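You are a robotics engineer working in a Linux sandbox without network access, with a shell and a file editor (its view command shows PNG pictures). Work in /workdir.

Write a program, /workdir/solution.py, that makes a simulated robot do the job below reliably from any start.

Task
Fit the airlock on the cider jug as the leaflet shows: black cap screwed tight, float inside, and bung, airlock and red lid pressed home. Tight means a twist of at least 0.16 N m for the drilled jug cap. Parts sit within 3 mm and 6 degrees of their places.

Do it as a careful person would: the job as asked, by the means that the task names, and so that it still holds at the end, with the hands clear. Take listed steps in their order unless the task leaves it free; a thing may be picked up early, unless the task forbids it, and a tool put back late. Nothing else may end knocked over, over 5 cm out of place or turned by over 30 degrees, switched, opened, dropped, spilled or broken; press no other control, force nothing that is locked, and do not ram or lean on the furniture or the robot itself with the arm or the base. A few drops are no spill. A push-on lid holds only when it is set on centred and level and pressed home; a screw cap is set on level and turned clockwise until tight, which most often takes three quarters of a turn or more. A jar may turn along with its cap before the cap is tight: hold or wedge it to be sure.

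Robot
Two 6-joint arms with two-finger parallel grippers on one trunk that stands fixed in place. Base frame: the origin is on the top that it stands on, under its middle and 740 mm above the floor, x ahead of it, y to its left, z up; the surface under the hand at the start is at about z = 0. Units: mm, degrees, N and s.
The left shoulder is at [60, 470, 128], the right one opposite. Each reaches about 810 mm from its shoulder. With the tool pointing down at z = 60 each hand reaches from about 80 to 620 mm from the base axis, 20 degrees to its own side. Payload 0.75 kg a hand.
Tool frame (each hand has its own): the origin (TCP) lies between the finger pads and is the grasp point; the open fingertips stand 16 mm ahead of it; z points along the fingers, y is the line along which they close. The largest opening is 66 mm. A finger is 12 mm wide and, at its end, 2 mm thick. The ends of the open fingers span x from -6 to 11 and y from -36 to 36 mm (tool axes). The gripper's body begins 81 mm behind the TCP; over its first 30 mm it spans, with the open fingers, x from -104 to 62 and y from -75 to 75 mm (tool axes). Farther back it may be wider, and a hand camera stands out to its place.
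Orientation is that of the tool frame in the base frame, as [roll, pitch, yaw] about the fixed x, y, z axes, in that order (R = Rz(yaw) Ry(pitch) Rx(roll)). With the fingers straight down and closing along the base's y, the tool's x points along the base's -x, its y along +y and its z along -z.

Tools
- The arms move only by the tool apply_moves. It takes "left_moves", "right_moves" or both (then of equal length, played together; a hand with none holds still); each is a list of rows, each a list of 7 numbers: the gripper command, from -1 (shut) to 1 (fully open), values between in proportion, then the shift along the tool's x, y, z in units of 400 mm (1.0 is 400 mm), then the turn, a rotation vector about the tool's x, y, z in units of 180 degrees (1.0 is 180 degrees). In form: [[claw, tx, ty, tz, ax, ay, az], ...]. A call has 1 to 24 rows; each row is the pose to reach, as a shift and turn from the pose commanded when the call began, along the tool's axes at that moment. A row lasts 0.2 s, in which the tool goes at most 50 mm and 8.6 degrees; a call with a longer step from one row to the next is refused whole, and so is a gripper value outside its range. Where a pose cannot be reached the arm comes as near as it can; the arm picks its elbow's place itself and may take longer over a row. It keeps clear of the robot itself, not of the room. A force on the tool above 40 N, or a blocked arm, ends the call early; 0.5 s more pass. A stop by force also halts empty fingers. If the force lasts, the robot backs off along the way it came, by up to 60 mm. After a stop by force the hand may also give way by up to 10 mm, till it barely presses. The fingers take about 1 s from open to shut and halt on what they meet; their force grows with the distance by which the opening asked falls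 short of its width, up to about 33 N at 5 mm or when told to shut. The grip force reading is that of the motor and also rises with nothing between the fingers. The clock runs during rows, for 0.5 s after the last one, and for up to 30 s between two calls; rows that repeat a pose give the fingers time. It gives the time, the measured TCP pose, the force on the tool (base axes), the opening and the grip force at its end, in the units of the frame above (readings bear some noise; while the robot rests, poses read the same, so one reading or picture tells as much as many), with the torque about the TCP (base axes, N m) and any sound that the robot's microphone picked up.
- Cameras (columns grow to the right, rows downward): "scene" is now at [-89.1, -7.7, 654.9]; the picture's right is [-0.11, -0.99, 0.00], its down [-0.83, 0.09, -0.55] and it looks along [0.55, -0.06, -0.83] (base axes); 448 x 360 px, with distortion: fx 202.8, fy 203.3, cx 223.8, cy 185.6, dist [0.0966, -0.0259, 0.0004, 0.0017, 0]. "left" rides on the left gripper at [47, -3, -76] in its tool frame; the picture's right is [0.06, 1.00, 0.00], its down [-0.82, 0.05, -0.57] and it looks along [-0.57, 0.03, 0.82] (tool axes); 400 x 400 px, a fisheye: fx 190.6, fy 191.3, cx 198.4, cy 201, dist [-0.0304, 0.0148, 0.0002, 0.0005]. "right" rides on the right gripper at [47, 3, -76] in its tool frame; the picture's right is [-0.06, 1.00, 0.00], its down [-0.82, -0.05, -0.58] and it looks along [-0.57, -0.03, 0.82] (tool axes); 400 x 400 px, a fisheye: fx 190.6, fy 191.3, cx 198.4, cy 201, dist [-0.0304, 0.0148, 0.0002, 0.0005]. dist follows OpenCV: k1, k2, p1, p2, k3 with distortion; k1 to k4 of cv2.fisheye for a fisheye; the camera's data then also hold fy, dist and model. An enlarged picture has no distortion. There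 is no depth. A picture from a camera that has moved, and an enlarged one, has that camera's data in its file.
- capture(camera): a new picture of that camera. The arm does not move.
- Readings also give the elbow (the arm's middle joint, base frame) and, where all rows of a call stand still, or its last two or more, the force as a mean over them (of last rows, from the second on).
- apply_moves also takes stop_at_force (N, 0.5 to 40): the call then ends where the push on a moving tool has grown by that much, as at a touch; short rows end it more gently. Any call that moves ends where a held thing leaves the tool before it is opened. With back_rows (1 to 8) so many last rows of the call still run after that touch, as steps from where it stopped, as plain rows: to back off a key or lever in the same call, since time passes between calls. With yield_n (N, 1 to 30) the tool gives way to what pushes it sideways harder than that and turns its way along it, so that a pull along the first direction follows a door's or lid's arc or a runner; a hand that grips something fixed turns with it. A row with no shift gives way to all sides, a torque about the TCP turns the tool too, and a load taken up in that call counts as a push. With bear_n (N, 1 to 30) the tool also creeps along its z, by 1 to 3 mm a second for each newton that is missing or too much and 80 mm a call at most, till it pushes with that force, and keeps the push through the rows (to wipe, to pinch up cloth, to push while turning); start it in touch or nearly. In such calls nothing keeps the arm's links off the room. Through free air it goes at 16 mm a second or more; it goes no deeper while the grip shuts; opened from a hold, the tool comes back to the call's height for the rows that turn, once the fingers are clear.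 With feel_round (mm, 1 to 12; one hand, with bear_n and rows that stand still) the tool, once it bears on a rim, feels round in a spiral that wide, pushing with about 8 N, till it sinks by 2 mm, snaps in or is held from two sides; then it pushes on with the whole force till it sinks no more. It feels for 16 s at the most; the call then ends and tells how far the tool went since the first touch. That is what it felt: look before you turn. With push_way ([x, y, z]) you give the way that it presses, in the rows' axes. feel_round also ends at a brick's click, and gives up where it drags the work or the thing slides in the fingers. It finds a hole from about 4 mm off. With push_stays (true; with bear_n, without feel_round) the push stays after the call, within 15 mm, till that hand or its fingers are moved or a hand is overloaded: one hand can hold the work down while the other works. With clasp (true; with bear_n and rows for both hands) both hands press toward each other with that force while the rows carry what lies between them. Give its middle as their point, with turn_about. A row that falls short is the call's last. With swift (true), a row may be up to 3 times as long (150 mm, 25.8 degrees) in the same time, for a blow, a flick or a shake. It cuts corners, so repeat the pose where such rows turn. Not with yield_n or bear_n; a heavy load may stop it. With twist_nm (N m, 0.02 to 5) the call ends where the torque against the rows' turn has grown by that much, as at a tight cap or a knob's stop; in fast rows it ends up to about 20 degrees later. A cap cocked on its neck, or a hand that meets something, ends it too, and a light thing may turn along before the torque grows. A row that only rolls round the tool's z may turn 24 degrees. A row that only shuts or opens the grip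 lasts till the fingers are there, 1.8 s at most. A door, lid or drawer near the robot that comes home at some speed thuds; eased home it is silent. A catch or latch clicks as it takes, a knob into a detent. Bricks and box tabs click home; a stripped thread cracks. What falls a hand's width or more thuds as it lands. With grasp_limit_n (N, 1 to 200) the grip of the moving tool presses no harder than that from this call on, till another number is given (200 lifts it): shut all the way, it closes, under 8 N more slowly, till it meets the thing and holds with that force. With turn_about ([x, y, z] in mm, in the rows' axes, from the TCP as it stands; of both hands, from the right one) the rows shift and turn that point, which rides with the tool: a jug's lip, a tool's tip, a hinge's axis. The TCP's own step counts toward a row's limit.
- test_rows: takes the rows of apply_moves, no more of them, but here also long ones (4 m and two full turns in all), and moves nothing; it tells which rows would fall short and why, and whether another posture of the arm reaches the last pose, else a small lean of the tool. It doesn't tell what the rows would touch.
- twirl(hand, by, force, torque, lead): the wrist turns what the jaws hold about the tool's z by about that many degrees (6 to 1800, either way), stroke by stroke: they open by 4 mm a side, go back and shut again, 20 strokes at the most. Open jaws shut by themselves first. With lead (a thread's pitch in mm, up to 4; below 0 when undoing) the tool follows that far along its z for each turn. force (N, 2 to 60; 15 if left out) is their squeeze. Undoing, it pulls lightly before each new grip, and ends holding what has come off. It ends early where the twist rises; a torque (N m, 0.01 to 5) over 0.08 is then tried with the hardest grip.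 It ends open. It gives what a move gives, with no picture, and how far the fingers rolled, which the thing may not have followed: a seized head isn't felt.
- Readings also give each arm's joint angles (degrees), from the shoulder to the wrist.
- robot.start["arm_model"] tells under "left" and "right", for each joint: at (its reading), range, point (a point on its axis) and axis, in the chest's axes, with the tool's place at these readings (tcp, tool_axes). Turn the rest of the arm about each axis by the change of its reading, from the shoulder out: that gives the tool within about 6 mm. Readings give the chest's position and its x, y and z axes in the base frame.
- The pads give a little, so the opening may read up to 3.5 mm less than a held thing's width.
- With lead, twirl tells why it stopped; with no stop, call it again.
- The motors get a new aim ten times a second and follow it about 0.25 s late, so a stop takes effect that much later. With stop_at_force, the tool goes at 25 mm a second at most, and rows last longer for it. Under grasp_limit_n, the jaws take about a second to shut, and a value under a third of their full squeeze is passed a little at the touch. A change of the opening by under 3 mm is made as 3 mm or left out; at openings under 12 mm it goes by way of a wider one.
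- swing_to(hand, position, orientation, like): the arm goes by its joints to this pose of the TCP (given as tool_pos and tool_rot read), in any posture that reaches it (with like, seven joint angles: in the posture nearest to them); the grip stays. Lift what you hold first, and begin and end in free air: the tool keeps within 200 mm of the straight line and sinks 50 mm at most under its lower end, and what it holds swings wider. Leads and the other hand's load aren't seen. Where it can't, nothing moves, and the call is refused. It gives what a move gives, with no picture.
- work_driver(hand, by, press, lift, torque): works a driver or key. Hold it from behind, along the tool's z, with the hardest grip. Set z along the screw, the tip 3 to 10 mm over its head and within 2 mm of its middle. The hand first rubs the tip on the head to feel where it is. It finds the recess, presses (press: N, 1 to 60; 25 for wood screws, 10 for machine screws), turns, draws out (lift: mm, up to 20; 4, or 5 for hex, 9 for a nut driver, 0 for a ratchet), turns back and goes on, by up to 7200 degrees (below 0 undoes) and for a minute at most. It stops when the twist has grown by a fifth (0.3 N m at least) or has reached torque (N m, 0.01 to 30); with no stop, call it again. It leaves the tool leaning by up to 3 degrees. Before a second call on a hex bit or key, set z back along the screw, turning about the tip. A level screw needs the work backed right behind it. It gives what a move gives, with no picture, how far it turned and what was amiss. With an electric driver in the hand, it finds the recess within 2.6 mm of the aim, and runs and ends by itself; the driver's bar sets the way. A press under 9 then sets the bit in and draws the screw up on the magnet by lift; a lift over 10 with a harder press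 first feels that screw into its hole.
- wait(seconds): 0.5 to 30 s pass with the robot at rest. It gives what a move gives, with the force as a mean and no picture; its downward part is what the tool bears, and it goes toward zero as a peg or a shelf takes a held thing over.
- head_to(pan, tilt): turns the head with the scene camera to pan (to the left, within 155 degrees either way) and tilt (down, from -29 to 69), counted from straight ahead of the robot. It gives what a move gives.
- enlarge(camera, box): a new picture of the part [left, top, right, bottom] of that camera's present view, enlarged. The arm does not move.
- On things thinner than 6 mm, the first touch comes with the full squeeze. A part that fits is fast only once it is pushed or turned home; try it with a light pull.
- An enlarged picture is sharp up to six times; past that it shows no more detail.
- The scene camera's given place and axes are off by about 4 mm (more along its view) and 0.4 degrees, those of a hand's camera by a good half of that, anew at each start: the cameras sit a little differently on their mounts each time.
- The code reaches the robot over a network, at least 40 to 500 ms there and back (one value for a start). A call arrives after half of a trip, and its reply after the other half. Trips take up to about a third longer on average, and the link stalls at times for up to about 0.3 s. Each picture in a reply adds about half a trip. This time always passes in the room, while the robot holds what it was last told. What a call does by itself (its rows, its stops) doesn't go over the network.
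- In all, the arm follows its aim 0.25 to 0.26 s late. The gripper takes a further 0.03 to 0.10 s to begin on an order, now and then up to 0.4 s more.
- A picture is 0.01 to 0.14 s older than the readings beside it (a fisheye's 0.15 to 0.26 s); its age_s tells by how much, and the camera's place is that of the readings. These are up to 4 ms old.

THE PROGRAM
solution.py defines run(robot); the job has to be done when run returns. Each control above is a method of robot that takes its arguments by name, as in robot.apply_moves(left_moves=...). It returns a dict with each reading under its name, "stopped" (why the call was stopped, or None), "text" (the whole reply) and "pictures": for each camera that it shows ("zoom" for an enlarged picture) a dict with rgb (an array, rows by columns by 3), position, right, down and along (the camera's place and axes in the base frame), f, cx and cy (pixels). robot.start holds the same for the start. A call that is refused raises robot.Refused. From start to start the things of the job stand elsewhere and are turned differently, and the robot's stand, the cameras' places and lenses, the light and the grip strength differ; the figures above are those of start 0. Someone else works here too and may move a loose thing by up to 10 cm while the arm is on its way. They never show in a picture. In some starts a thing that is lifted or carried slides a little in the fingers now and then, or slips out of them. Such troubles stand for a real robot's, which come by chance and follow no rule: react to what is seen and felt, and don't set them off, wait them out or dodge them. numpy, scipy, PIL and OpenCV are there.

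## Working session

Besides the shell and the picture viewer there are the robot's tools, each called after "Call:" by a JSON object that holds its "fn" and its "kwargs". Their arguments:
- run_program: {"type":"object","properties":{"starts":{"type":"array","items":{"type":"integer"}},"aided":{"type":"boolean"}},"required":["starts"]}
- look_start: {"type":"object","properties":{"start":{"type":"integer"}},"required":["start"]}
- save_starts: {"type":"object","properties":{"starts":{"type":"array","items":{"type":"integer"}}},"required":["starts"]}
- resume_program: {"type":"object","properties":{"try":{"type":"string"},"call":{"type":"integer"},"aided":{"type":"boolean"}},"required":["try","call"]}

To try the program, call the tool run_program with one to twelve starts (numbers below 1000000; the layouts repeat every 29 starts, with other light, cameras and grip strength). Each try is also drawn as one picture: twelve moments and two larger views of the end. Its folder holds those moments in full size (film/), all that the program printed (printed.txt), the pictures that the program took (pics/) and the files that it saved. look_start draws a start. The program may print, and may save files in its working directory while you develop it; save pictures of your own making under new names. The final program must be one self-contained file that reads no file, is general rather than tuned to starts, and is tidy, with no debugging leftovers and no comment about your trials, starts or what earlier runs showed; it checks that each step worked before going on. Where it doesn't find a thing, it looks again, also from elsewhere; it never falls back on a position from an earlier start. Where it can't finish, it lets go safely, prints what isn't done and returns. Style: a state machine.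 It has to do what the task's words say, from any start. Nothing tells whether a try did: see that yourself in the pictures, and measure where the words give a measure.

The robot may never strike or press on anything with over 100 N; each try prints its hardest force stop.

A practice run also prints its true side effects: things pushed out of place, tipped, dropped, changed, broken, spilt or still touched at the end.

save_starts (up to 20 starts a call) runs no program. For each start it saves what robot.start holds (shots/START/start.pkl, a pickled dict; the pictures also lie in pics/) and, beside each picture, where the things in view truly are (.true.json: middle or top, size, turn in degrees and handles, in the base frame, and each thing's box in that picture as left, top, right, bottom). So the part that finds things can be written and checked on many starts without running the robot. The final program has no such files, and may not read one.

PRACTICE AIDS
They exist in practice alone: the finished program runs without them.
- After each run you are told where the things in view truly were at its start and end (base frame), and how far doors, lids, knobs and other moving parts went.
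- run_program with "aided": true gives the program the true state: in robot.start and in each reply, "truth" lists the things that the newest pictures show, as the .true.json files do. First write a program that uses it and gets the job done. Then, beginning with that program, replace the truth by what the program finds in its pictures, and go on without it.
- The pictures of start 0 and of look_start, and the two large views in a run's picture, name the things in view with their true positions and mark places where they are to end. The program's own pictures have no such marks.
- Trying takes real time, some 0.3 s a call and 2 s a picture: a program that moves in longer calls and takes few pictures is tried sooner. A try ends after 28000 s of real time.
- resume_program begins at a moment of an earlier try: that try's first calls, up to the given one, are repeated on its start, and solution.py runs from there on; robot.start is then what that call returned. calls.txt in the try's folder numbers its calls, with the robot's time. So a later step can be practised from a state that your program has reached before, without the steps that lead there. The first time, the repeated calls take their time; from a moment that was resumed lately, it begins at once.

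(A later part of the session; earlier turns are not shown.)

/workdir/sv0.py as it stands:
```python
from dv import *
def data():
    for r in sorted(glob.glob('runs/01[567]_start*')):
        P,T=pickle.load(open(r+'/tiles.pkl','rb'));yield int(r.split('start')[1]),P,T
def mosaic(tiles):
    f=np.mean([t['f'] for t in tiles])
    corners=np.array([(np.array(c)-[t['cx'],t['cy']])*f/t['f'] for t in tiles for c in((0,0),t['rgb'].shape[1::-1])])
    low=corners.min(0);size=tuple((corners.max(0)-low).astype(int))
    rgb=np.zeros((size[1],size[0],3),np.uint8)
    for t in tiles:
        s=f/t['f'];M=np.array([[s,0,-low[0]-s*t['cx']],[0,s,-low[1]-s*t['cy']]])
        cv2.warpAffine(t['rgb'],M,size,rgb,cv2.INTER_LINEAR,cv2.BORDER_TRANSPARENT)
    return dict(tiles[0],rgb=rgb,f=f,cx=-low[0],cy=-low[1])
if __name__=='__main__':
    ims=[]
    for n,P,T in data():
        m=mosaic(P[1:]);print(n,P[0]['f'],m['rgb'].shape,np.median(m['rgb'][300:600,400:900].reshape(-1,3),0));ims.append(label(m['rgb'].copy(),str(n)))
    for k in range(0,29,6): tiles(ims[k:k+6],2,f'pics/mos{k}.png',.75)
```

```bash
cd /workdir && cat src/e_room.py src/f_survey.py; cat dev.py; cat exp_dev.py; cat build.sh; cat ed.py
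```

```text
# ---------------------------------------------------------------- the room

# Upright cylinders (x, y, radius, top): the camera's post and the feet of the arms.
ROBOT = [(0, 0, 38, 800), (60, 470, 95, 30), (60, -470, 95, 30), (60, 470, 55, 170), (60, -470, 55, 170)]
UNSEEN = [(700, 0, 560, 265)]    # stands in for everything until the table has been looked at
MARGIN = 35.                     # kept from everything on the way


def cylinders_of(thing, where):
    if thing is JUG:
        return [(*where[:2, 3], 64, 212), (*where[:2, 3], 22, 232)]
    if thing is BLOCK:
        return [(*where[:2, 3], 37, 26), *[(x, y, 11, 26) for x, y, _ in put(where, grid([-26, 26], [-26, 26], [0]))]]
    heights = np.arange(thing.shape.top - 6, 0, -12)
    radii = np.interp(heights, *thing.shape.outer.T)
    rise = 6 * abs(where[2, 2]) + radii * np.sqrt(max(0, 1 - where[2, 2] ** 2))
    points = put(where, heights[:, None] * UP)
    return np.c_[points[:, :2], radii, points[:, 2] + rise].tolist()


def balls_of(part, held):
    heights = np.arange(6, part.shape.top, 20)
    return np.c_[put(held, heights[:, None] * UP), np.interp(heights, *part.shape.outer.T)].tolist()


def gaps(points, cylinders):
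    """The distance from each point to the nearest cylinder."""
    x, y, radius, top = np.transpose(cylinders)
    aside, above = np.hypot(points[..., :1] - x, points[..., 1:2] - y) - radius, points[..., 2:] - top
    return (np.hypot(aside.clip(0), above.clip(0)) + np.maximum(aside, above).clip(None, 0)).min(-1)


def clearance(arm, joints, cylinders, opening, load=()):
    """The least distance of the arm from the cylinders and the table, which the fingers may come near."""
    centres, radii = arm.balls(joints, opening, load)
    over_table = centres[..., 2] + 18 * (np.arange(len(radii)) < 8)
    return (np.minimum(gaps(centres, cylinders), over_table) - radii).min(-1)


def awkwardness(arm, tools, rise, cylinders, opening):
    """The cost of reaching tool poses from `rise` mm above them; endless where it can't be done."""
    low, high = arm.solve(tools), arm.solve(raised(tools, rise))
    cost = np.maximum(strain(low), strain(high)) + np.where(np.abs(high - low).max(-1) > 45, np.inf, 0)
    cost += .1 * (low[..., 3] / 90) ** 2
    able = np.isfinite(cost)
    room = np.minimum(*[clearance(arm, joints[able], cylinders, opening) for joints in (low, high)])
    cost[able] += np.where(room < 2, np.inf, (np.maximum(20 - room, 0) / 12) ** 2)
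    return cost


def route(arm, goal, cylinders, load=()):
    """Postures from the arm's aim to a goal that keep the margin as well as may be."""
    random = np.random.default_rng(0)
    opening = max(arm.opening, arm.gap)
    best = np.linspace(arm.aim, goal, 4)
    for spread in (0, 40, 25, 15, 8, 4):
        paths = np.tile(best, (60 if spread else 1, 1, 1))
        paths[1:, 1:3] += random.normal(size=(len(paths) - 1, 2, 6)).cumsum(1) * [.6, .6, .8, .5, .5, .3] * spread
        paths[:, 1:3] = paths[:, 1:3].clip(*LIMITS)
        samples = np.concatenate([np.linspace(paths[:, i], paths[:, i + 1], 10, axis=1) for i in range(3)], 1)
        room = clearance(arm, samples, cylinders, opening, load)
        tips = forward(samples)[0][..., :3, 3]
        lengths = norm(np.diff(tips, axis=1), axis=-1) + 2 * np.abs(np.diff(samples, axis=1)).max(-1)
        costs = (lengths * (1 + (np.maximum(MARGIN - room[:, 1:], 0) / 8) ** 2)).sum(1)
        best, room = paths[costs.argmin()], room[costs.argmin()]
        if not spread and room.min() > MARGIN:
            break
    if room.min() < min(room[0], room[-1], 15) - 8:
        raise Trouble('there is no clear way')
    return best


# ---------------------------------------------------------------- the survey of the table

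CELL = 2.
XS, YS = np.arange(-120, 641, CELL), np.arange(-580, 581, CELL)


def stitched(tiles):
    """One view from enlarged pictures that were taken from one pose."""
    f = np.mean([tile['f'] for tile in tiles])
    corners = np.array([(np.array(corner) - [tile['cx'], tile['cy']]) * f / tile['f']
                        for tile in tiles for corner in ((0, 0), tile['rgb'].shape[1::-1])])
    (left, top), (width, height) = corners.min(0), np.ptp(corners, axis=0).astype(int)
    rgb = np.zeros((height, width, 3), np.uint8)
    for tile in tiles:
        scale = f / tile['f']
        warp = np.array([[scale, 0, -left - scale * tile['cx']], [0, scale, -top - scale * tile['cy']]])
        cv2.warpAffine(tile['rgb'], warp, (int(width), int(height)), rgb, cv2.INTER_LINEAR, cv2.BORDER_TRANSPARENT)
    return View(dict(rgb=rgb, f=f, cx=-left, cy=-top), camera_of(tiles[0]))


def ramp(values, low, high):
    return np.clip((values - low) / (high - low), 0, 1)


def mean_over(image, width):
    return cv2.blur(image, (int(width / CELL) | 1,) * 2)


def mean_round(image, inner, outer):
    return (mean_over(image, outer) * outer ** 2 - mean_over(image, inner) * inner ** 2) / (outer ** 2 - inner ** 2)


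def resting(thing, spot, tilt, yaw):
    """The pose of a thing that rests on the table with its middle over a spot."""
    rotation, shape = about('z', yaw) @ about('y', tilt), thing.shape
    return pose([*spot[:2], shape.radius if tilt == 90 else shape.middle] - rotation[:, 2] * shape.middle, rotation)


class Map:
    """The table from above as a view shows it, with colours told by how they differ from the wood's."""

    def __init__(self, view):
        self.view = view
        self.cells = grid(XS, YS, [0]).reshape(len(XS), len(YS), 3)
        pixels = view.pixels(self.cells)
        shown = view.shows(pixels)
        tone = np.log(view.sample(view.rgb, pixels) + np.float32(10))
        wooden = shown & (tone[..., 0] - tone[..., 2] > .15)
        tone -= np.median(tone[wooden], 0) if wooden.any() else 0
        light, blue, red = tone.mean(2), tone[..., 2] - tone[..., 0], tone[..., 0] - tone[..., 1]
        self.colours = {name: likeness * shown for name, likeness in dict(
            wood=(1 - ramp(np.abs(blue), .2, .35)) * (1 - ramp(np.abs(red), .15, .25)) * ramp(light, -.8, -.5),
            pale=ramp(blue, .2, .38) * ramp(light, -.3, 0),
            dark=ramp(-light, .4, .7) * ramp(blue, -.3, 0),
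            hole=ramp(-light, .5, 1.1),
            uneven=ramp(np.abs(light - mean_over(light, 30)), .06, .2),
            red=ramp(red, .5, .7),
            amber=ramp(red, .12, .25) * (1 - ramp(red, .5, .7)) * ramp(-light, .25, .5)).items()}
        self.taken = np.zeros(shown.shape, np.uint8)   # cells that a known thing hides
        self.covers = []

    def behind(self, points):
        """The columns and rows of the cells that points hide, and how much larger things look there."""
        eye = self.view.eye
        stretch = eye[2] / np.maximum(eye[2] - points[:, 2:], 30)
        return (((eye + (points - eye) * stretch)[:, :2] - [XS[0], YS[0]]) / CELL)[:, ::-1], stretch[:, 0]

    def take(self, thing, where):
        """Note a thing, so that it isn't mistaken for another."""
        shape = Shape([(0, 46), (26, 46)], []) if thing is BLOCK else thing.shape
        self.covers += [] if thing is BLOCK else [(shape, where)]
        heights = np.linspace(0, shape.top, 30)
        cells, stretches = self.behind(put(where, heights[:, None] * UP))
        for cell, radius in zip(cells.astype(int).tolist(), (np.interp(heights, *shape.outer.T) + 2) * stretches / CELL):
            cv2.circle(self.taken, cell, int(radius), 1, -1)

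    def spots(self, colour, width, height):
        """The likeliest places of a patch of colour that has wood round it, each with its likelihood."""
        patch, eye = self.colours[colour] * (1 - self.taken), self.view.eye
        wood = mean_round(np.maximum(self.colours['wood'], self.taken), 1.5 * width + 16, 1.5 * width + 50)
        score = (mean_over(patch, width) - mean_round(patch, 1.5 * width, 2.5 * width)) * ramp(wood, .2, .7)
        for _ in range(8):
            row, column = np.unravel_index(score.argmax(), score.shape)
            if score[row, column] > .15:
                yield score[row, column], eye + (self.cells[row, column] - eye) * (1 - height / eye[2])
            cv2.circle(score, (int(column), int(row)), int((width + 10) / CELL), 0, -1)

    def fits(self, thing, spot):
        """Resting poses near a spot, each with the share of the thing's outline that lies on edges."""
        view, reach = self.view.cropped(spot, 2.2 * thing.mark[1] + 50), 6 + thing.mark[1] / 3
        shifts = grid(span(reach, reach / 8), span(reach, reach / 8), [0])
        stances = [(tilt, yaw) for tilt in thing.rests
                   for yaw in range(0, 360 if tilt == 90 else 90 if thing is BLOCK else 1, 15)]
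        scores = np.array([view.scan(thing.shape, resting(thing, spot, *stance), shifts, reach / 8, self.covers)
                           for stance in stances])
        for best in np.argsort(-scores.max(1))[:4]:
            (tilt, yaw), near = stances[best], spot + shifts[scores[best].argmax()]

            def model(numbers):
                return [(thing.shape, resting(thing, near[:2] + numbers[:2], tilt, yaw + numbers[2]))]

            numbers, (quality,) = view.align(model, [6, 6, 8], covers=self.covers, widths=(3, 2, 1.5, 1, 1))
            yield model(numbers)[0][1], quality

    def find(self, thing):
        """The pose of a thing that rests on the table, or None."""
        best, found = 1.1 if thing in PARTS else .8, None
        self.log = []
        for likelihood, spot in self.spots(*thing.mark):
            for where, quality in self.fits(thing, spot):
                axis = self.behind(put(where, np.linspace(.1, .9, 12)[:, None] * thing.shape.top * UP))[0]
                filled = View.sample(self.colours[thing.mark[0]].astype(np.float32), axis[None]).mean()
                score = quality * (quality > .45) + .4 * likelihood + .3 * filled
                self.log.append((score, quality, likelihood, where))
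                if score > best:
                    best, found = score, where
            if best > 1.25:
                break
        if found is not None:
            self.take(thing, found)
        return found

    def clutter(self):
        """Cylinders for the large things at the back of the table, which rise steeply from their near edge."""
        known = cv2.dilate(self.taken, np.ones((15, 15)))
        foreign = (mean_over((1 - self.colours['wood']) * (1 - known), 40) > .6).astype(np.uint8) * (XS[:, None] > 280)
        foreign |= known & cv2.morphologyEx(foreign, cv2.MORPH_CLOSE, np.ones((3, 111)))
        depth = (foreign.cumsum(0) * foreign * CELL)[::-1][::15, ::20]
        cells = self.cells[::-1][::15, ::20]
        return [(x, y, 28, min(265, 80 + 2.8 * deep)) for (x, y, _), deep in zip(cells[depth > 0], depth[depth > 0]) if deep < 150]


"""development harness: logging, overlays, truth survey, checkpoints"""
import sys,pickle,time,os
import airlock
from dv import *
LINES=[]
def LOG(t,loud=False):
    LINES.append(t)
    if loud: print(t)
class Spy:
    def __init__(s,robot,n=0):
        s.r=robot;s.start=robot.start;s.Refused=robot.Refused;s.n=n;s.log=[];s.truth={};s.note(robot.start)
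    def note(s,rep):
        for t in rep.get('truth') or []:
            o=s.truth.get(t['name'])
            if o and t['name']!='scrumpy bottle' and (t['centre'][2]<130 and o['centre'][2]<130 and abs(t['centre'][2]-o['centre'][2])<3 and norm(np.array(t['centre'])-o['centre'])>12): LOG(f"   MOVED c{s.n} {t['name']} {o['centre']}->{t['centre']}",True)
            s.truth[t['name']]=t
        if rep.get('clock') is not None: s.clock=rep['clock']
    def __getattr__(s,name):
        f=getattr(s.r,name)
        def g(**k):
            rep=f(**k);s.n+=1;s.note(rep)
            s.log.append((s.n,name,k,{a:b for a,b in rep.items() if a not in('pictures','text')}))
            if rep.get('stopped'): LOG(f'   !! call {s.n} stopped: '+str(rep['stopped']),True)
            if rep.get('heard'): LOG(f"   !! call {s.n} heard {rep['heard']}",rep['heard']!='snap')
            return rep
        return g
FITS=[];SPY=[None]
def shape_name(shape):
    for t in [JUG,*PARTS]:
        if t.shape is shape: return t.name
    return 'neck' if shape is NECK else 'other'
_locate=View.locate
def locate(self,shape,guess,reach,tilt,covers=(),**k):
    T,q=_locate(self,shape,guess,reach,tilt,covers,**k)
    d=put(T,shape.middle*UP)[0]-put(guess,shape.middle*UP)[0]
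    if SPY[0] is not None:
        LOG(f'   fit#{len(FITS)} c{SPY[0].n} {shape_name(shape)} q={q:.2f} shift {d.round(1)} tilt {np.degrees(T[:3,2]-guess[:3,2]).round(1)}')
        FITS.append(dict(n=SPY[0].n,pic=self.picture,camera=self.camera,name=shape_name(shape),guess=guess,T=T,q=q,reach=reach,tilt=tilt,squash=k.get('squash',1),covers=[(shape_name(a),b) for a,b in covers]))
    return T,q
View.locate=locate
def save(job):
    pickle.dump(dict(fits=FITS,calls=job.robot.log,maps=MAPS),open('log.pkl','wb'));open('log.txt','w').write('\n'.join(LINES)+'\n')
MAPS=[]
_find=Map.find
def find(self,thing):
    w=_find(self,thing)
    if SPY[0] is not None:
        if not MAPS or MAPS[-1][0] is not self.view.picture: MAPS.append((self.view.picture,self.view.camera,dict(SPY[0].truth)))
        LOG(f"   map#{len(MAPS)-1} {thing.name} {None if w is None else (put(w,thing.shape.middle*UP)[0].round(),w[:3,2].round(1))}")
    return w
Map.find=find
STATES=[]
def instrument(job):
    import inspect as I
    src=I.getsource(Job);names=[l.split('def ')[1].split('(')[0] for l in src[src.index('# the states'):].split('\n') if l.startswith('    def ') and l.endswith('(self):')]
    def wrap(name,f):
        def g(s):
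            a=s.arm
            checkpoint(s,name)
            LOG(f"> {name:9s} {s.part.name[-4:]} {a.side[0]} c{s.robot.n} t{s.robot.clock:.0f} gap {a.gap} F {a.force} q {a.joints.round(0)}"+(f" off {(a.tool@s.held-s.goal)[:3,3].round(1)}" if s.held is not None and s.goal is not None else ''))
            try: r=f(s)
            except Exception as e:
                LOG(f'   TROUBLE {name} c{s.robot.n}: {e!r}');raise
            finally:
                if name=='inspect': LOG(f'   proud {s.proud:.1f}')
                if name=='screw': LOG(f'   twists {len(s.twists)} {np.round(s.twists[-6:],2)} proud {s.proud:.1f}')
            return r
        return g
    for n in names: setattr(Job,n,wrap(n,getattr(Job,n)))
class Pickler(pickle.Pickler):
    def persistent_id(s,o):
        if isinstance(o,Spy): return 'spy'
        if isinstance(o,Thing): return o.name
def checkpoint(job,state):
    with open(f'cp_{job.robot.n:03d}_{state}.pkl','wb') as f: Pickler(f).dump((job.__dict__,state,job.robot.n,job.robot.start,job.robot.truth))
def restore(cls,robot,path):
    spy=Spy(robot);SPY[0]=spy
    class U(pickle.Unpickler):
        def persistent_load(s,i): return spy if i=='spy' else {t.name:t for t in [JUG,BLOCK,*PARTS]}[i]
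    job=cls.__new__(cls);job.__dict__,state,spy.n,spy.start,spy.truth=U(open(path,'rb')).load()
    return job,state
def truth_survey(job):
    for n,t in job.robot.truth.items():
        if n in NAMES and NAMES[n] not in job.done:
            T=truepose(t);th=NAMES[n];job.where[th]=job.surveyed[th]=resting(th,put(T,th.shape.middle*UP)[0],T[:3,2])
    job.clutter=[]
    for n,t in job.robot.truth.items():
        c=np.array(t['centre'])
        if n=='airlock block': job.clutter.append((c[0],c[1],48,26))
        if n=='scrumpy bottle': job.clutter.append((c[0],c[1],40,250))
        if n=='leaflet':
            R=about('z',t['yaw'])
            for a in np.arange(-180,181,45): job.clutter+=[(*(c+R@[a,-56,0])[:2],42,110),(*(c+R@[a,0,0])[:2],50,265)]
import sys; sys.path.insert(0,'/workdir')
from dev import *
def run(robot):
    job=Job(Spy(robot));SPY[0]=job.robot
    instrument(job)
    try: job.run()
    finally: save(job)
#!/bin/sh
cd /workdir && cat src/[a-z]_*.py > airlock.py && python3 -m py_compile airlock.py
def sub(p,pairs):
    s=open(p).read()
    for a,b in pairs:
        assert s.count(a)==1,(p,a,s.count(a))
        s=s.replace(a,b)
    open(p,'w').write(s)
def between(p,a,b,new):
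    s=open(p).read();i=s.index(a);j=s.index(b,i) if b else len(s)
    open(p,'w').write(s[:i]+new+s[j:])
```

```bash
cd /workdir; cat fits.py tr.py dv.py t2.py; ls runs; ls runs/018*
```

```text
from dv import *
SH={t.name:t.shape for t in [JUG,*PARTS]};SH['neck']=NECK
def show(run,idx=None,cols=5,scale=.95,out='pics/m.png'):
    F=load(run)['fits'];ims=[]
    for i in (idx if idx is not None else range(len(F))):
        f=F[i];v=View(f['pic'],f['camera'])
        ims.append(label(draw(v,[(SH[f['name']],f['T'])] if f['name'] in SH else [],scale,[(SH[a],b) for a,b in f['covers']]),f"#{i} c{f['n']} {f['name']} {f['q']:.2f}"))
    tiles(ims,cols,out)
if __name__=='__main__':
    show(sys.argv[1],eval(sys.argv[2]) if len(sys.argv)>2 else None,*[eval(a) for a in sys.argv[3:]])
from dv import *
r=sys.argv[1];a,b=int(sys.argv[2]),int(sys.argv[3])
L=load(r)['calls']
for n,name,k,rep in L:
    if not a<=n<=b: continue
    s='left' if 'left_moves' in k or k.get('camera')=='left' or k.get('hand')=='left' else 'right'
    if name in('enlarge','capture'): print(n,name,k);continue
    rows=np.array(k.get(s+'_moves',[[0]*7]))
    q=np.array(rep[s+'_joint angles'])
    print(n,name[:5],s[0],f"t{rep['clock']:.1f}",len(rows),'last',(rows[-1,1:4]*400).round(1),(rows[-1,4:]*180).round(1),'gap',rep.get(s+'_opening'),'pos',rep.get(s+'_tool_pos'),'q',q[[0,1,3,4,5,6]],'F',rep[s+'_wrist_force'])
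from airlock import *
from lm import load,grid as tiles
import time,pickle,sys,glob
np.set_printoptions(precision=2,suppress=True,linewidth=220)
def draw(view,items,scale=1.5,covers=(),gamma=.8):
    im=cv2.resize((255*(view.rgb/255)**gamma).astype(np.uint8),None,fx=scale,fy=scale,interpolation=cv2.INTER_CUBIC)
    for i,(shape,T) in enumerate(items):
        P,U,N=view.outline(shape,T,[*covers,*items[:i],*items[i+1:]] if not isinstance(shape,Wire) else (),6)
        for u in U: cv2.circle(im,tuple(int(k) for k in np.round((u+.5)*scale-.5)),1,[(0,255,0),(0,0,255),(255,0,255)][i%3],-1)
    return im
def label(im,t):
    cv2.putText(im,t,(4,16),0,.5,(0,0,0),3);cv2.putText(im,t,(4,16),0,.5,(255,255,0),1);return im
NAMES={'cider jug':JUG,'drilled jug cap':CAP,'rubber bung':BUNG,'airlock':AIRLOCK,'airlock float':FLOAT,'airlock lid':LID}
def truepose(t):
    R=about('z',t['yaw'])@about('y',-t['tilt']) if t['tilt']>20 else np.eye(3)
    return pose(np.array(t['centre'])-R[:,2]*t['size'][2]/2,R)
from dev import *
from sv0 import data
class R:
    Refused=Exception
sel=eval(sys.argv[1]) if len(sys.argv)>1 else range(29)
for n,P,T in data():
    s=n%29
    if s not in sel: continue
    r=R();r.start=pickle.load(open(f'shots/{s}/start.pkl','rb'))
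    job=Job(r);job.park=lambda a:0;job.views=lambda:[stitched(P[1:])];job.survey();out=[];t=time.process_time()
    for p in PARTS:
        try: job.plan()
        except Trouble: out.append('-------');job.done.append(p);continue
        c=job.way.cost;job.grip=job.way.grip;job.stopover=job.way.stopover
        out.append(f'{job.arm.side[0]} {c:4.1f} {'N' if job.way.opening<job.wide else 'p'}{np.degrees(np.arccos(-job.grip[2,2])):.0f} '+('' if job.stopover is None else f'R{job.stopover[:2,3].round()}'))
        job.done.append(p);job.where.pop(p)
    print(s,' | '.join(out),round(time.process_time()-t,1),flush=True)
002_start1
004_start5
005_start5
006_start5
007_start1
008_start0
008_start1
008_start18
008_start5
008_start7
008_start8
009_start1
009_start25
010_start0
010_start7
011_start8
012_start1
012_start25
012_start3
012_start8
013_start1
013_start25
013_start3
013_start8
014_start25
015_start116
015_start117
015_start118
015_start119
015_start120
015_start121
015_start122
015_start123
015_start124
015_start125
015_start126
015_start127
016_start128
016_start129
016_start130
016_start131
016_start132
016_start133
016_start134
016_start135
016_start136
017_start137
017_start138
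017_start139
017_start140
017_start141
017_start142
017_start143
017_start144
018_start1
018_start15
018_start25
018_start3
018_start4
018_start7
runs/018_start1:
calls.txt
cp_000_survey.pkl
cp_011_pick.pkl
cp_011_plan.pkl
cp_024_carry.pkl
cp_026_back_off.pkl
cp_028_survey.pkl
cp_036_carry.pkl
cp_036_plan.pkl
cp_038_set_on.pkl
cp_057_screw.pkl
cp_065_regrip.pkl
cp_073_screw.pkl
cp_098_regrip.pkl
cp_106_screw.pkl
cp_131_inspect.pkl
cp_133_pick.pkl
cp_133_plan.pkl
cp_144_carry.pkl
cp_146_set_on.pkl
cp_187_press.pkl
cp_192_inspect.pkl
cp_194_pick.pkl
cp_194_plan.pkl
cp_205_carry.pkl
cp_208_set_on.pkl
cp_233_press.pkl
cp_239_inspect.pkl
cp_241_pick.pkl
cp_241_plan.pkl
cp_252_carry.pkl
cp_254_set_on.pkl
cp_280_let_in.pkl
cp_282_inspect.pkl
cp_284_back_off.pkl
cp_286_survey.pkl
cp_294_inspect.pkl
cp_294_plan.pkl
cp_296_back_off.pkl
cp_298_survey.pkl
cp_306_inspect.pkl
cp_306_plan.pkl
cp_308_back_off.pkl
cp_310_survey.pkl
cp_318_inspect.pkl
cp_318_plan.pkl
cp_320_back_off.pkl
cp_322_survey.pkl
cp_330_inspect.pkl
cp_330_plan.pkl
cp_332_back_off.pkl
cp_334_survey.pkl
cp_342_inspect.pkl
cp_342_plan.pkl
cp_344_back_off.pkl
cp_346_survey.pkl
cp_354_inspect.pkl
cp_354_plan.pkl
cp_356_back_off.pkl
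cp_358_survey.pkl
cp_366_inspect.pkl
cp_366_plan.pkl
cp_368_back_off.pkl
cp_370_survey.pkl
cp_378_inspect.pkl
cp_378_plan.pkl
cp_380_give_up.pkl
film
film.png
log.pkl
log.txt
pics
printed.txt
solution.py

runs/018_start15:
calls.txt
cp_000_survey.pkl
cp_011_pick.pkl
cp_011_plan.pkl
cp_025_carry.pkl
cp_027_set_on.pkl
cp_051_back_off.pkl
cp_053_survey.pkl
cp_062_carry.pkl
cp_062_plan.pkl
cp_064_set_on.pkl
cp_108_screw.pkl
cp_116_regrip.pkl
cp_123_screw.pkl
cp_133_regrip.pkl
cp_140_screw.pkl
cp_150_regrip.pkl
cp_157_screw.pkl
cp_167_regrip.pkl
cp_174_screw.pkl
cp_184_regrip.pkl
cp_191_screw.pkl
cp_201_regrip.pkl
cp_208_screw.pkl
cp_218_regrip.pkl
cp_225_screw.pkl
cp_230_inspect.pkl
cp_232_pick.pkl
cp_232_plan.pkl
cp_247_carry.pkl
cp_249_set_on.pkl
cp_269_press.pkl
cp_274_inspect.pkl
cp_276_back_off.pkl
cp_276_plan.pkl
cp_279_survey.pkl
cp_287_pick.pkl
cp_287_plan.pkl
cp_299_carry.pkl
cp_302_set_on.pkl
cp_324_press.pkl
cp_329_inspect.pkl
cp_331_pick.pkl
cp_331_plan.pkl
cp_340_carry.pkl
cp_342_set_on.pkl
cp_367_let_in.pkl
cp_369_inspect.pkl
cp_371_pick.pkl
cp_371_plan.pkl
cp_382_carry.pkl
cp_384_set_on.pkl
cp_407_press.pkl
cp_413_inspect.pkl
cp_415_finish.pkl
film
film.png
log.pkl
log.txt
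pics
printed.txt
solution.py

runs/018_start25:
calls.txt
cp_000_survey.pkl
cp_011_pick.pkl
cp_011_plan.pkl
cp_012_back_off.pkl
cp_015_survey.pkl
cp_024_pick.pkl
cp_024_plan.pkl
cp_038_carry.pkl
cp_040_set_on.pkl
cp_058_screw.pkl
cp_070_regrip.pkl
cp_078_screw.pkl
cp_103_regrip.pkl
cp_109_screw.pkl
cp_130_inspect.pkl
cp_132_pick.pkl
cp_132_plan.pkl
cp_143_carry.pkl
cp_145_set_on.pkl
cp_167_press.pkl
cp_172_inspect.pkl
cp_174_pick.pkl
cp_174_plan.pkl
cp_188_carry.pkl
cp_190_set_on.pkl
cp_234_press.pkl
cp_239_inspect.pkl
cp_241_pick.pkl
cp_241_plan.pkl
cp_255_carry.pkl
cp_257_set_on.pkl
cp_285_let_in.pkl
cp_287_inspect.pkl
cp_289_pick.pkl
cp_289_plan.pkl
cp_301_put_down.pkl
cp_317_survey.pkl
cp_325_pick.pkl
cp_325_plan.pkl
cp_337_carry.pkl
cp_339_set_on.pkl
cp_363_press.pkl
cp_369_inspect.pkl
cp_371_finish.pkl
film
film.png
log.pkl
log.txt
pics
printed.txt
solution.py

runs/018_start3:
calls.txt
cp_000_survey.pkl
cp_011_pick.pkl
cp_011_plan.pkl
cp_023_carry.pkl
cp_025_set_on.pkl
cp_046_screw.pkl
cp_053_regrip.pkl
cp_060_screw.pkl
cp_068_regrip.pkl
cp_075_screw.pkl
cp_083_regrip.pkl
cp_090_screw.pkl
cp_101_regrip.pkl
cp_108_screw.pkl
cp_116_regrip.pkl
cp_123_screw.pkl
cp_131_regrip.pkl
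cp_138_screw.pkl
cp_146_regrip.pkl
cp_153_screw.pkl
cp_161_regrip.pkl
cp_168_screw.pkl
cp_176_regrip.pkl
cp_180_screw.pkl
cp_187_regrip.pkl
cp_194_screw.pkl
cp_198_inspect.pkl
cp_200_pick.pkl
cp_200_plan.pkl
cp_208_carry.pkl
cp_210_set_on.pkl
cp_230_press.pkl
cp_240_tamp.pkl
cp_254_inspect.pkl
cp_256_pick.pkl
cp_256_plan.pkl
cp_270_carry.pkl
cp_272_set_on.pkl
cp_295_press.pkl
cp_301_inspect.pkl
cp_303_pick.pkl
cp_303_plan.pkl
cp_316_carry.pkl
cp_318_set_on.pkl
cp_340_let_in.pkl
cp_342_inspect.pkl
cp_344_pick.pkl
cp_344_plan.pkl
cp_356_carry.pkl
cp_358_set_on.pkl
cp_380_press.pkl
cp_384_inspect.pkl
cp_386_finish.pkl
film
film.png
log.pkl
log.txt
pics
printed.txt
solution.py

runs/018_start4:
calls.txt
cp_000_survey.pkl
cp_011_pick.pkl
cp_011_plan.pkl
cp_025_carry.pkl
cp_027_set_on.pkl
cp_047_screw.pkl
cp_056_regrip.pkl
cp_063_screw.pkl
cp_078_regrip.pkl
cp_086_screw.pkl
cp_101_regrip.pkl
cp_109_screw.pkl
cp_124_regrip.pkl
cp_130_screw.pkl
cp_140_inspect.pkl
cp_142_pick.pkl
cp_142_plan.pkl
cp_153_put_down.pkl
cp_166_survey.pkl
cp_174_pick.pkl
cp_174_plan.pkl
cp_186_carry.pkl
cp_188_set_on.pkl
cp_242_press.pkl
cp_248_inspect.pkl
cp_250_pick.pkl
cp_250_plan.pkl
cp_252_back_off.pkl
cp_254_survey.pkl
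cp_262_pick.pkl
cp_262_plan.pkl
cp_273_carry.pkl
cp_275_set_on.pkl
cp_296_press.pkl
cp_301_inspect.pkl
cp_303_pick.pkl
cp_303_plan.pkl
cp_313_carry.pkl
cp_315_set_on.pkl
cp_336_let_in.pkl
cp_338_inspect.pkl
cp_340_pick.pkl
cp_340_plan.pkl
cp_348_carry.pkl
cp_350_set_on.pkl
cp_366_press.pkl
cp_371_inspect.pkl
cp_373_finish.pkl
film
film.png
log.pkl
log.txt
pics
printed.txt
solution.py

runs/018_start7:
calls.txt
cp_000_survey.pkl
cp_011_pick.pkl
cp_011_plan.pkl
cp_022_carry.pkl
cp_025_set_on.pkl
cp_044_screw.pkl
cp_058_regrip.pkl
cp_066_screw.pkl
cp_081_regrip.pkl
cp_088_screw.pkl
cp_103_regrip.pkl
cp_111_screw.pkl
cp_127_regrip.pkl
cp_133_screw.pkl
cp_138_inspect.pkl
cp_140_pick.pkl
cp_140_plan.pkl
cp_152_carry.pkl
cp_155_set_on.pkl
cp_175_press.pkl
cp_180_inspect.pkl
cp_182_pick.pkl
cp_182_plan.pkl
cp_191_carry.pkl
cp_194_set_on.pkl
cp_220_press.pkl
cp_226_inspect.pkl
cp_228_pick.pkl
cp_228_plan.pkl
cp_239_carry.pkl
cp_241_set_on.pkl
cp_263_let_in.pkl
cp_265_inspect.pkl
cp_267_pick.pkl
cp_267_plan.pkl
cp_278_carry.pkl
cp_280_set_on.pkl
cp_301_press.pkl
cp_307_inspect.pkl
cp_309_finish.pkl
film
film.png
log.pkl
log.txt
pics
printed.txt
solution.py
```

View /workdir/runs/018_start25/film.png

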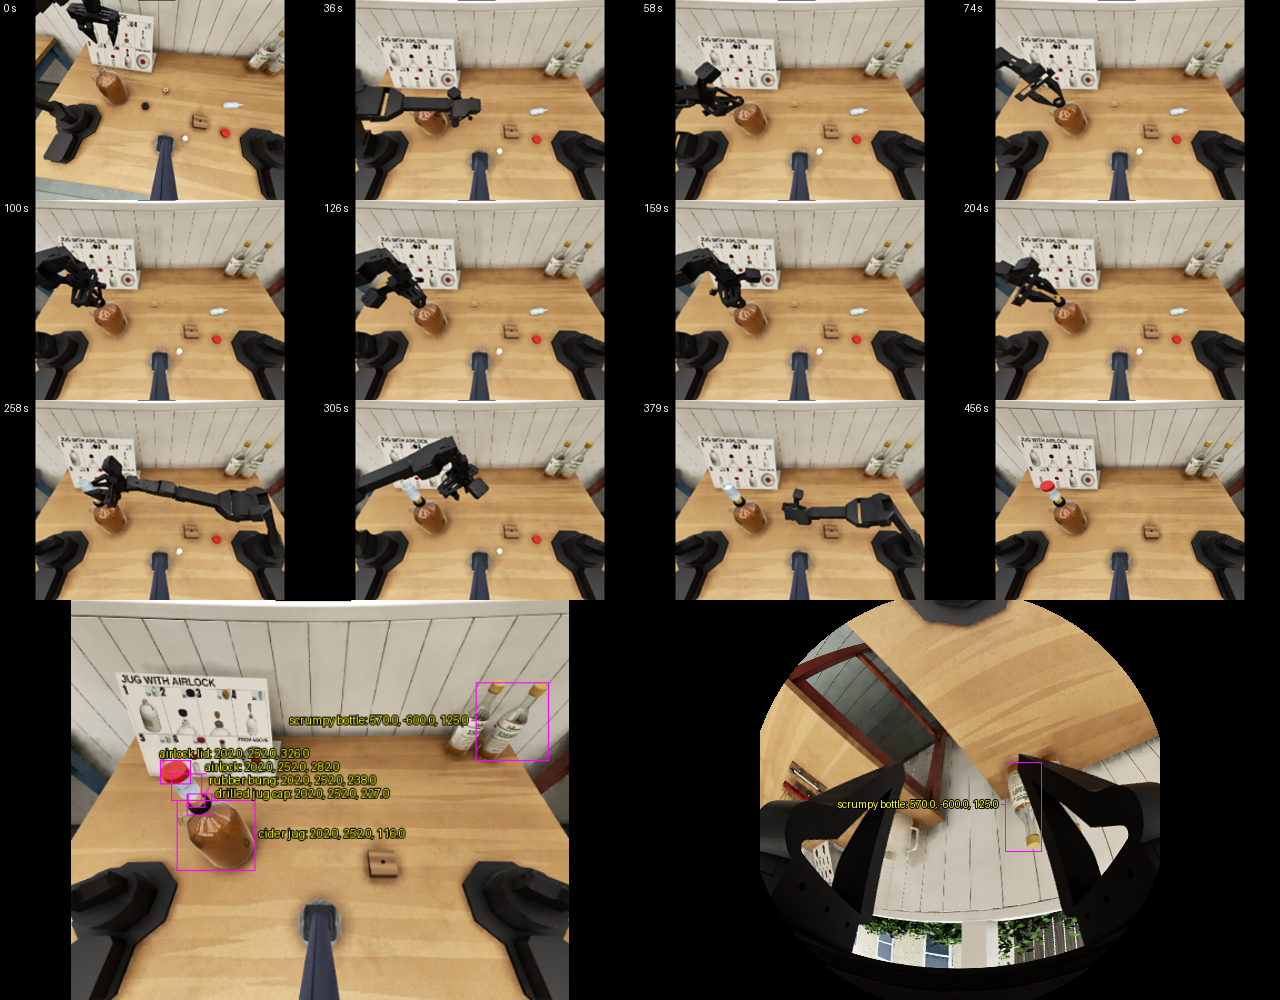

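```bash
cd /workdir && cat runs/018_start4/log.txt | cut -c1-190
```

```text
> survey     cap l c0 t0 gap 65.9 F [ 2.  -2.7  2. ] q [-62.  36.  22.  -0. 123. -61.]
   map#0 jug (array([ 443., -164.,  116.]), array([0., 0., 1.]))
   map#0 airlock (array([252.,   2.,  18.]), array([0.9, 0.5, 0. ]))
   map#0 black cap (array([435.,  50.,   8.]), array([0., 0., 1.]))
   map#0 red lid (array([ 347., -308.,    6.]), array([0., 0., 1.]))
   map#0 float (array([ 221., -404.,   18.]), array([0., 0., 1.]))
   map#0 block (array([ 252., -174.,    0.]), array([0., 0., 1.]))
   map#0 bung (array([184., 289.,  13.]), array([0., 0., 1.]))
> plan       cap l c11 t12 gap 65.9 F [3.3 2.8 5.9] q [ 30. -35.  95.   0. 105.  -0.]
> pick       cap r c11 t12 gap 65.9 F [ 3.7 -0.3  4.9] q [-29. -35.  95.  -0. 105.   0.]
   fit#0 c15 black cap q=0.96 shift [ 1.4  1.8 -5.5] tilt [ 0.8 -0.2 -0. ]
   fit#1 c18 black cap q=0.89 shift [-0.  -2.1  3.6] tilt [ 2.2 -2.7 -0.1]
   fit#2 c25 black cap q=0.81 shift [0.8 0.3 0.6] tilt [ 1.7 -1.5 -0. ]
> carry      cap r c25 t38 gap 41.3 F [ 0.5  1.7 -5.6] q [ 59.  40.  68. -29.  39.  49.]
   fit#3 c27 neck q=0.78 shift [-5.5  0.8 -2.9] tilt [ 2.1 -0.8 -0. ]
> set_on     cap r c27 t43 gap 41.3 F [3.6 4.2 1.6] q [ 35.   0.  89.  12.  51. -18.] off [ 4.2  0.4 43.3]
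   fit#4 c28 black cap q=0.78 shift [-0.2 -0.2  0.1] tilt [-0.2 -0.2 -0. ]
   fit#5 c31 neck q=0.70 shift [ 0.  -0.4  0.1] tilt [ 1.1 -1.4 -0. ]
   fit#6 c32 black cap q=0.78 shift [ 0.1  0.1 -0.1] tilt [ 0. -0.  0.]
   fit#7 c37 neck q=0.65 shift [-0.   0.2  0. ] tilt [ 1.1  0.3 -0. ]
> screw      cap r c47 t66 gap 41.6 F [1.6 1.5 7.9] q [ 35.   0.  96.  13.  46. -17.] off [0.2 0.  8.6]
   twists 6 [0.12 0.1  0.12 0.17 0.09 0.12] proud 10.1
> regrip     cap r c56 t79 gap 61.6 F [ -7.8 -10.9  -6.3] q [ 54.  29.  49. -40. 104.  88.]
   fit#8 c59 black cap q=0.83 shift [-1.1 -0.8 -2.3] tilt [ 1.3  0.7 -0. ]
> screw      cap r c63 t94 gap 41.3 F [ 0.4 -0.2 -1. ] q [ 20.  35.  48.  51. 110. -94.] off [-0.   0.3  9.4]
   twists 18 [0.09 0.08 0.14 0.14 0.09 0.14] proud 9.0
> regrip     cap r c78 t116 gap 62.1 F [ -8.7 -12.4  -6.1] q [ 56.  35.  43. -50. 112.  95.]
   fit#9 c81 black cap q=0.81 shift [-0.3 -0.2 -3.6] tilt [ 1.4  0.7 -0. ]
> screw      cap r c86 t132 gap 41.0 F [11.1  1.6  7.8] q [ 20.  36.  48.  52. 110. -94.] off [0.1 0.1 5.2]
   twists 30 [0.1  0.09 0.11 0.09 0.09 0.09] proud 4.3
> regrip     cap r c101 t153 gap 61.6 F [ -8.2 -12.4  -5.5] q [ 56.  35.  45. -49. 110.  97.]
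   fit#10 c104 black cap q=0.85 shift [-0.3  0.  -0.9] tilt [ 1.5  0.7 -0. ]
> screw      cap r c109 t169 gap 40.5 F [16.9  7.2  3.8] q [ 20.  35.  50.  51. 109. -95.] off [-0.7 -0.2  3.4]
   twists 42 [0.06 0.11 0.11 0.15 0.12 0.07] proud 2.8
> regrip     cap r c124 t191 gap 62.4 F [ -8.4 -12.6  -5.9] q [ 56.  34.  46. -49. 110.  98.]
   fit#11 c127 black cap q=0.84 shift [ 0.  -0.2 -1. ] tilt [ 1.5  0.7 -0. ]
> screw      cap r c130 t204 gap 40.5 F [-5.8  0.1 -1.6] q [ 20.  35.  49.  51. 109. -94.] off [0.5 0.6 2.8]
   twists 49 [0.14 0.13 0.13 0.14 0.28 0.59] proud 0.3
> inspect    cap r c140 t219 gap 62.4 F [ 1.1  1.8 -5.5] q [ 45.  -3. 100. -24.  39.  37.]
   fit#12 c142 black cap q=0.90 shift [-0.3  1.4 -0.6] tilt [ 0.6 -1.3 -0. ]
   proud -0.3
> plan      bung r c142 t221 gap 62.4 F [-3.3 -1.2  0.6] q [ 35.  -1.  92.  11.  50. -15.]
> pick      bung l c142 t221 gap 65.9 F [3.3 2.8 5.9] q [ 30. -35.  95.   0. 105.  -0.]
   fit#13 c146 bung q=0.88 shift [-11.4   0.4  -3.1] tilt [ 1.1  1.3 -0. ]
   fit#14 c149 bung q=0.87 shift [-0.7 -0.2 -0.7] tilt [ 0.1  0.5 -0. ]
   fit#15 c153 bung q=0.76 shift [ 0.9  1.1 -0.7] tilt [ 0.2 -0.1  0. ]
> put_down  bung l c153 t241 gap 17.8 F [-0.1  0.4 -5. ] q [ -83.   -8.  136.   27.   74. -138.] off [-258.9  456.  -166.2]
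   fit#16 c155 bung q=0.77 shift [ 0.  0. -0.] tilt [ 0. -0.  0.]
> survey    bung l c166 t260 gap 47.0 F [-0.7  1.1 -4.9] q [ -62.   34.   80.   35.   71. -107.]
   map#1 jug (array([ 450., -162.,  116.]), array([0., 0., 1.]))
   map#1 airlock (array([251.,   2.,  18.]), array([0.8, 0.5, 0. ]))
   map#1 red lid (array([ 347., -308.,    6.]), array([0., 0., 1.]))
   map#1 float (array([ 221., -404.,   18.]), array([0., 0., 1.]))
   map#1 block (array([ 252., -174.,    0.]), array([0., 0., 1.]))
   map#1 bung (array([395.,  94.,  13.]), array([0., 0., 1.]))
> plan      bung l c174 t267 gap 47.0 F [ 1.6 -2.  -4.1] q [ 30. -35.  96.  -0. 105.  -0.]
> pick      bung r c174 t267 gap 62.4 F [-3.   1.7 -5.8] q [-30. -35.  96.   0. 105.  -0.]
   fit#17 c177 bung q=0.78 shift [0.1 1.4 3.1] tilt [ 0.2 -0.6 -0. ]
   fit#18 c179 bung q=0.79 shift [0.4 0.1 0.2] tilt [ 0.8 -0.9 -0. ]
   fit#19 c186 bung q=0.81 shift [2.3 1.5 0.2] tilt [-0.4  0.   0. ]
> carry     bung r c186 t290 gap 17.6 F [-0.3  0.8 -5.8] q [ 64.  42.  62. -22.  42.  41.] off [-2.5 -5.5 53.6]
   fit#20 c188 black cap q=0.87 shift [-9.1 -0.2 -2. ] tilt [ 0.5 -0.8 -0. ]
> set_on    bung r c188 t295 gap 17.6 F [-8.4 -3.3 -4.9] q [ 31.   3.  82.  22.  62. -30.] off [ 6.2 -0.9 43.8]
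   fit#21 c189 bung q=0.76 shift [ 0.1 -0.1  0. ] tilt [-0.4  0.2 -0. ]
   fit#22 c191 black cap q=0.84 shift [ 0.1 -0.6  0.4] tilt [ 0.6 -0.8 -0. ]
   fit#23 c192 bung q=0.67 shift [-2.3 -3.7  1.5] tilt [ 0.1  1.2 -0. ]
   fit#24 c197 black cap q=0.86 shift [-0.2  0.2  0. ] tilt [ 0.4 -0.7 -0. ]
   fit#25 c206 bung q=0.78 shift [ 1.   1.6 -0.7] tilt [ 0.3 -0.6 -0. ]
   fit#26 c209 black cap q=0.89 shift [ 0.1 -0.   0.2] tilt [ 0.3 -0.6 -0. ]
   fit#27 c210 bung q=0.75 shift [-0.2 -0.4  0.1] tilt [-0.1  0.1 -0. ]
   fit#28 c215 black cap q=0.85 shift [-0.2  0.2  0.1] tilt [ 0.2 -0.5 -0. ]
   fit#29 c224 bung q=0.77 shift [ 0.3  0.4 -0.2] tilt [ 0.  -0.2  0. ]
   fit#30 c226 black cap q=0.90 shift [-0.  -0.1 -0.4] tilt [ 0.3 -0.6 -0. ]
   fit#31 c227 bung q=0.73 shift [-0.2 -0.4  0.1] tilt [-0.1  0.2 -0. ]
   fit#32 c231 black cap q=0.83 shift [0.3 0.2 0.1] tilt [ 0.  -0.6 -0. ]
> press     bung r c242 t356 gap 24.0 F [-1.2 -0.2  5. ] q [ 30.   2.  92.  26.  54. -34.] off [0.1 0.5 2. ]
   !! call 245 heard snap
> inspect   bung r c248 t364 gap 47.0 F [ 0.1 -0.8 -4.6] q [ 30.   2.  86.  24.  59. -31.]
   fit#33 c250 bung q=0.84 shift [-0.5 -0.5 -0.1] tilt [ 0.6 -0.  -0. ]
   proud 0.8
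> plan      lock r c250 t366 gap 47.0 F [-0.6 -0.8 -0.3] q [ 30.   2.  86.  24.  59. -31.]
> pick      lock r c250 t366 gap 47.0 F [-0.6 -0.8 -0.3] q [ 30.   2.  86.  24.  59. -31.]
   MOVED c251 airlock [249.0, 6.0, 18.0]->[205.0, 29.0, 18.0]
   MOVED c252 airlock [205.0, 29.0, 18.0]->[179.0, 33.0, 18.0]
   fit#34 c252 airlock q=0.31 shift [-28.7  31.4  -1.3] tilt [-0.   0.1  0.1]
   TROUBLE pick c252: Trouble('the airlock is not where it was')
> back_off  lock r c252 t371 gap 56.2 F [1.1 1.1 3.6] q [59. 46. 49. 23. 97. 29.]
> survey    lock r c254 t375 gap 56.2 F [ -8.1 -14.5  -3.7] q [ 59.  46.  37.  23. 108.  34.]
   map#2 jug (array([ 450., -162.,  116.]), array([0., 0., 1.]))
   map#2 airlock (array([181.,  28.,  18.]), array([0.9, 0.4, 0. ]))
   map#2 red lid (array([ 347., -308.,    6.]), array([0., 0., 1.]))
   map#2 float (array([ 221., -404.,   18.]), array([0., 0., 1.]))
   map#2 block (array([ 252., -174.,    0.]), array([0., 0., 1.]))
> plan      lock r c262 t382 gap 56.2 F [ 2.6 -0.8  5.5] q [-30. -35.  95.   0. 105.  -0.]
> pick      lock r c262 t382 gap 56.2 F [ 2.6 -0.8  5.5] q [-30. -35.  95.   0. 105.  -0.]
   fit#35 c264 airlock q=0.78 shift [ 4.7 -0.8  1.9] tilt [ 0.3 -0.7 -0.1]
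   fit#36 c266 airlock q=0.87 shift [-0.2  1.  -0.3] tilt [ 0.1 -0.2 -0.5]
   fit#37 c273 airlock q=0.78 shift [-2.  -0.8  2.6] tilt [-0.1  0.2  0. ]
> carry     lock r c273 t405 gap 34.0 F [-0.4  0.9 -5.3] q [64. 48. 49. 29. 98. 41.] off [-306.1  168.5 -154.2]
   fit#38 c275 bung q=0.81 shift [-3.5  1.   3.3] tilt [-0.1 -0.1 -0. ]
> set_on    lock r c275 t410 gap 34.0 F [-0.3  0.9 -4.3] q [ 48.  -6.  95. -40.  41.  53.] off [ 2.3 -1.  36.4]
   fit#39 c276 airlock q=0.73 shift [-0.   0.1  0.3] tilt [ 1.7  1.  -0.1]
   fit#40 c278 bung q=0.83 shift [ 0.8  1.  -1.5] tilt [ 0.3 -0.3 -0. ]
   fit#41 c279 airlock q=0.69 shift [0.4 0.3 0.1] tilt [-0.4 -0.2  0. ]
   fit#42 c282 bung q=0.83 shift [-0.2  0.5 -0.1] tilt [ 0.4 -0.3 -0. ]
> press     lock r c296 t435 gap 34.0 F [1.2 1.4 5.8] q [ 48.  -6. 105. -53.  33.  68.] off [0.6 0.  1.7]
   !! call 298 heard snap
> inspect   lock r c301 t443 gap 55.9 F [-0.1 -0.5 -4.5] q [ 48.  -7.  94. -41.  41.  54.]
   fit#43 c303 airlock q=0.80 shift [ 0.3 -0.6 -0.1] tilt [ 0.5  0.  -0. ]
   proud 0.6
> plan      loat r c303 t444 gap 55.9 F [0.2 0.  0.8] q [ 48.  -7.  94. -40.  41.  54.]
> pick      loat r c303 t444 gap 55.9 F [0.2 0.  0.8] q [ 48.  -7.  94. -40.  41.  54.]
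   fit#44 c305 float q=0.96 shift [ 4.5 -3.2  1. ] tilt [ 0.9 -0.2 -0. ]
   fit#45 c307 float q=0.93 shift [-0.8  1.1 -1.1] tilt [ 0.8 -0.1 -0. ]
   fit#46 c313 float q=0.89 shift [-1.   0.4  0.5] tilt [ 1.1 -0.  -0. ]
> carry     loat r c313 t461 gap 23.5 F [ 0.3  0.6 -4.9] q [  -4.   -6.  134.   24.   88. -148.] off [-225.4 -243.5 -179.6]
   fit#47 c315 airlock q=0.81 shift [-2.3 -2.3  0.9] tilt [ 0.1 -0.1 -0. ]
> set_on    loat r c315 t467 gap 23.5 F [-6.8 -5.6 -9. ] q [38.  6. 57.  2. 79.  3.] off [ 1.6 -2.2 75.6]
   fit#48 c316 float q=0.79 shift [-0.2  0.2  0.1] tilt [ 1.1  0.3 -0. ]
   fit#49 c318 airlock q=0.90 shift [ 1.2  1.1 -1. ] tilt [-0.1 -0.3 -0. ]
   fit#50 c319 float q=0.87 shift [ 0.3  0.3 -0.2] tilt [ 0.1 -0.2 -0. ]
   fit#51 c324 airlock q=0.90 shift [-0.2  0.6 -0.2] tilt [-0.1 -0.3 -0. ]
> let_in    loat r c336 t492 gap 23.5 F [3.9 2.4 0.5] q [38.  1. 74.  1. 66.  4.] off [-1.1 -0.8 24.1]
> inspect   loat r c338 t495 gap 44.3 F [-6.6 -5.  -7.4] q [38.  3. 67.  2. 71.  3.]
   fit#52 c340 float q=0.57 shift [-2.1 -0.6 -1.9] tilt [ 0.1  0.2 -0. ]
   proud -1.9
> plan       lid r c340 t496 gap 44.3 F [-6.4 -5.1 -6.7] q [38.  3. 65.  1. 72.  3.]
> pick       lid r c340 t496 gap 44.3 F [-6.4 -5.1 -6.7] q [38.  3. 65.  1. 72.  3.]
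   fit#53 c342 red lid q=0.95 shift [ 2.5 -0.1 -3.9] tilt [ 0.1 -0.  -0. ]
   fit#54 c344 red lid q=0.92 shift [-0.2 -0.2  1.6] tilt [ 0.6  0.4 -0. ]
   fit#55 c348 red lid q=0.83 shift [0.6 0.  1.2] tilt [-0.8  1.  -0. ]
> carry      lid r c348 t510 gap 40.8 F [ 0.8 -0.6 -4.9] q [   9.   -0.  130.   47.   55. -105.] off [-103.4 -145.  -228.4]
   fit#56 c350 airlock q=0.83 shift [1.2 0.3 1.8] tilt [-0.2 -0.3 -0. ]
> set_on     lid r c350 t514 gap 40.8 F [-7.6 -6.5 -8.3] q [37.  7. 59.  3. 79.  3.] off [-0.9 -2.7 40. ]
   fit#57 c351 red lid q=0.84 shift [-0.9 -0.4  0.6] tilt [ 0.5 -0.1 -0. ]
   fit#58 c353 airlock q=0.89 shift [ 0.3  0.3 -0.3] tilt [-0.2 -0.4 -0. ]
   fit#59 c354 red lid q=0.82 shift [ 0.5  0.2 -0.2] tilt [-0.  -0.3  0. ]
   fit#60 c359 airlock q=0.84 shift [-0.   0.2 -0.1] tilt [-0.2 -0.3 -0. ]
> press      lid r c366 t533 gap 40.8 F [-6.7 -3.4 -3.1] q [38.  4. 72.  3. 69.  4.] off [0.1 0.4 1.2]
   !! call 368 heard snap
> inspect    lid r c371 t540 gap 61.8 F [-8.  -5.5 -7. ] q [38.  6. 64.  3. 75.  4.]
   fit#61 c373 red lid q=0.86 shift [ 0.3  0.3 -0.2] tilt [ 0.9  0.7 -0. ]
   proud -0.2
> finish     lid r c373 t542 gap 61.8 F [ 1.1 -0.5  0.2] q [38.  6. 64.  3. 75.  4.]
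```

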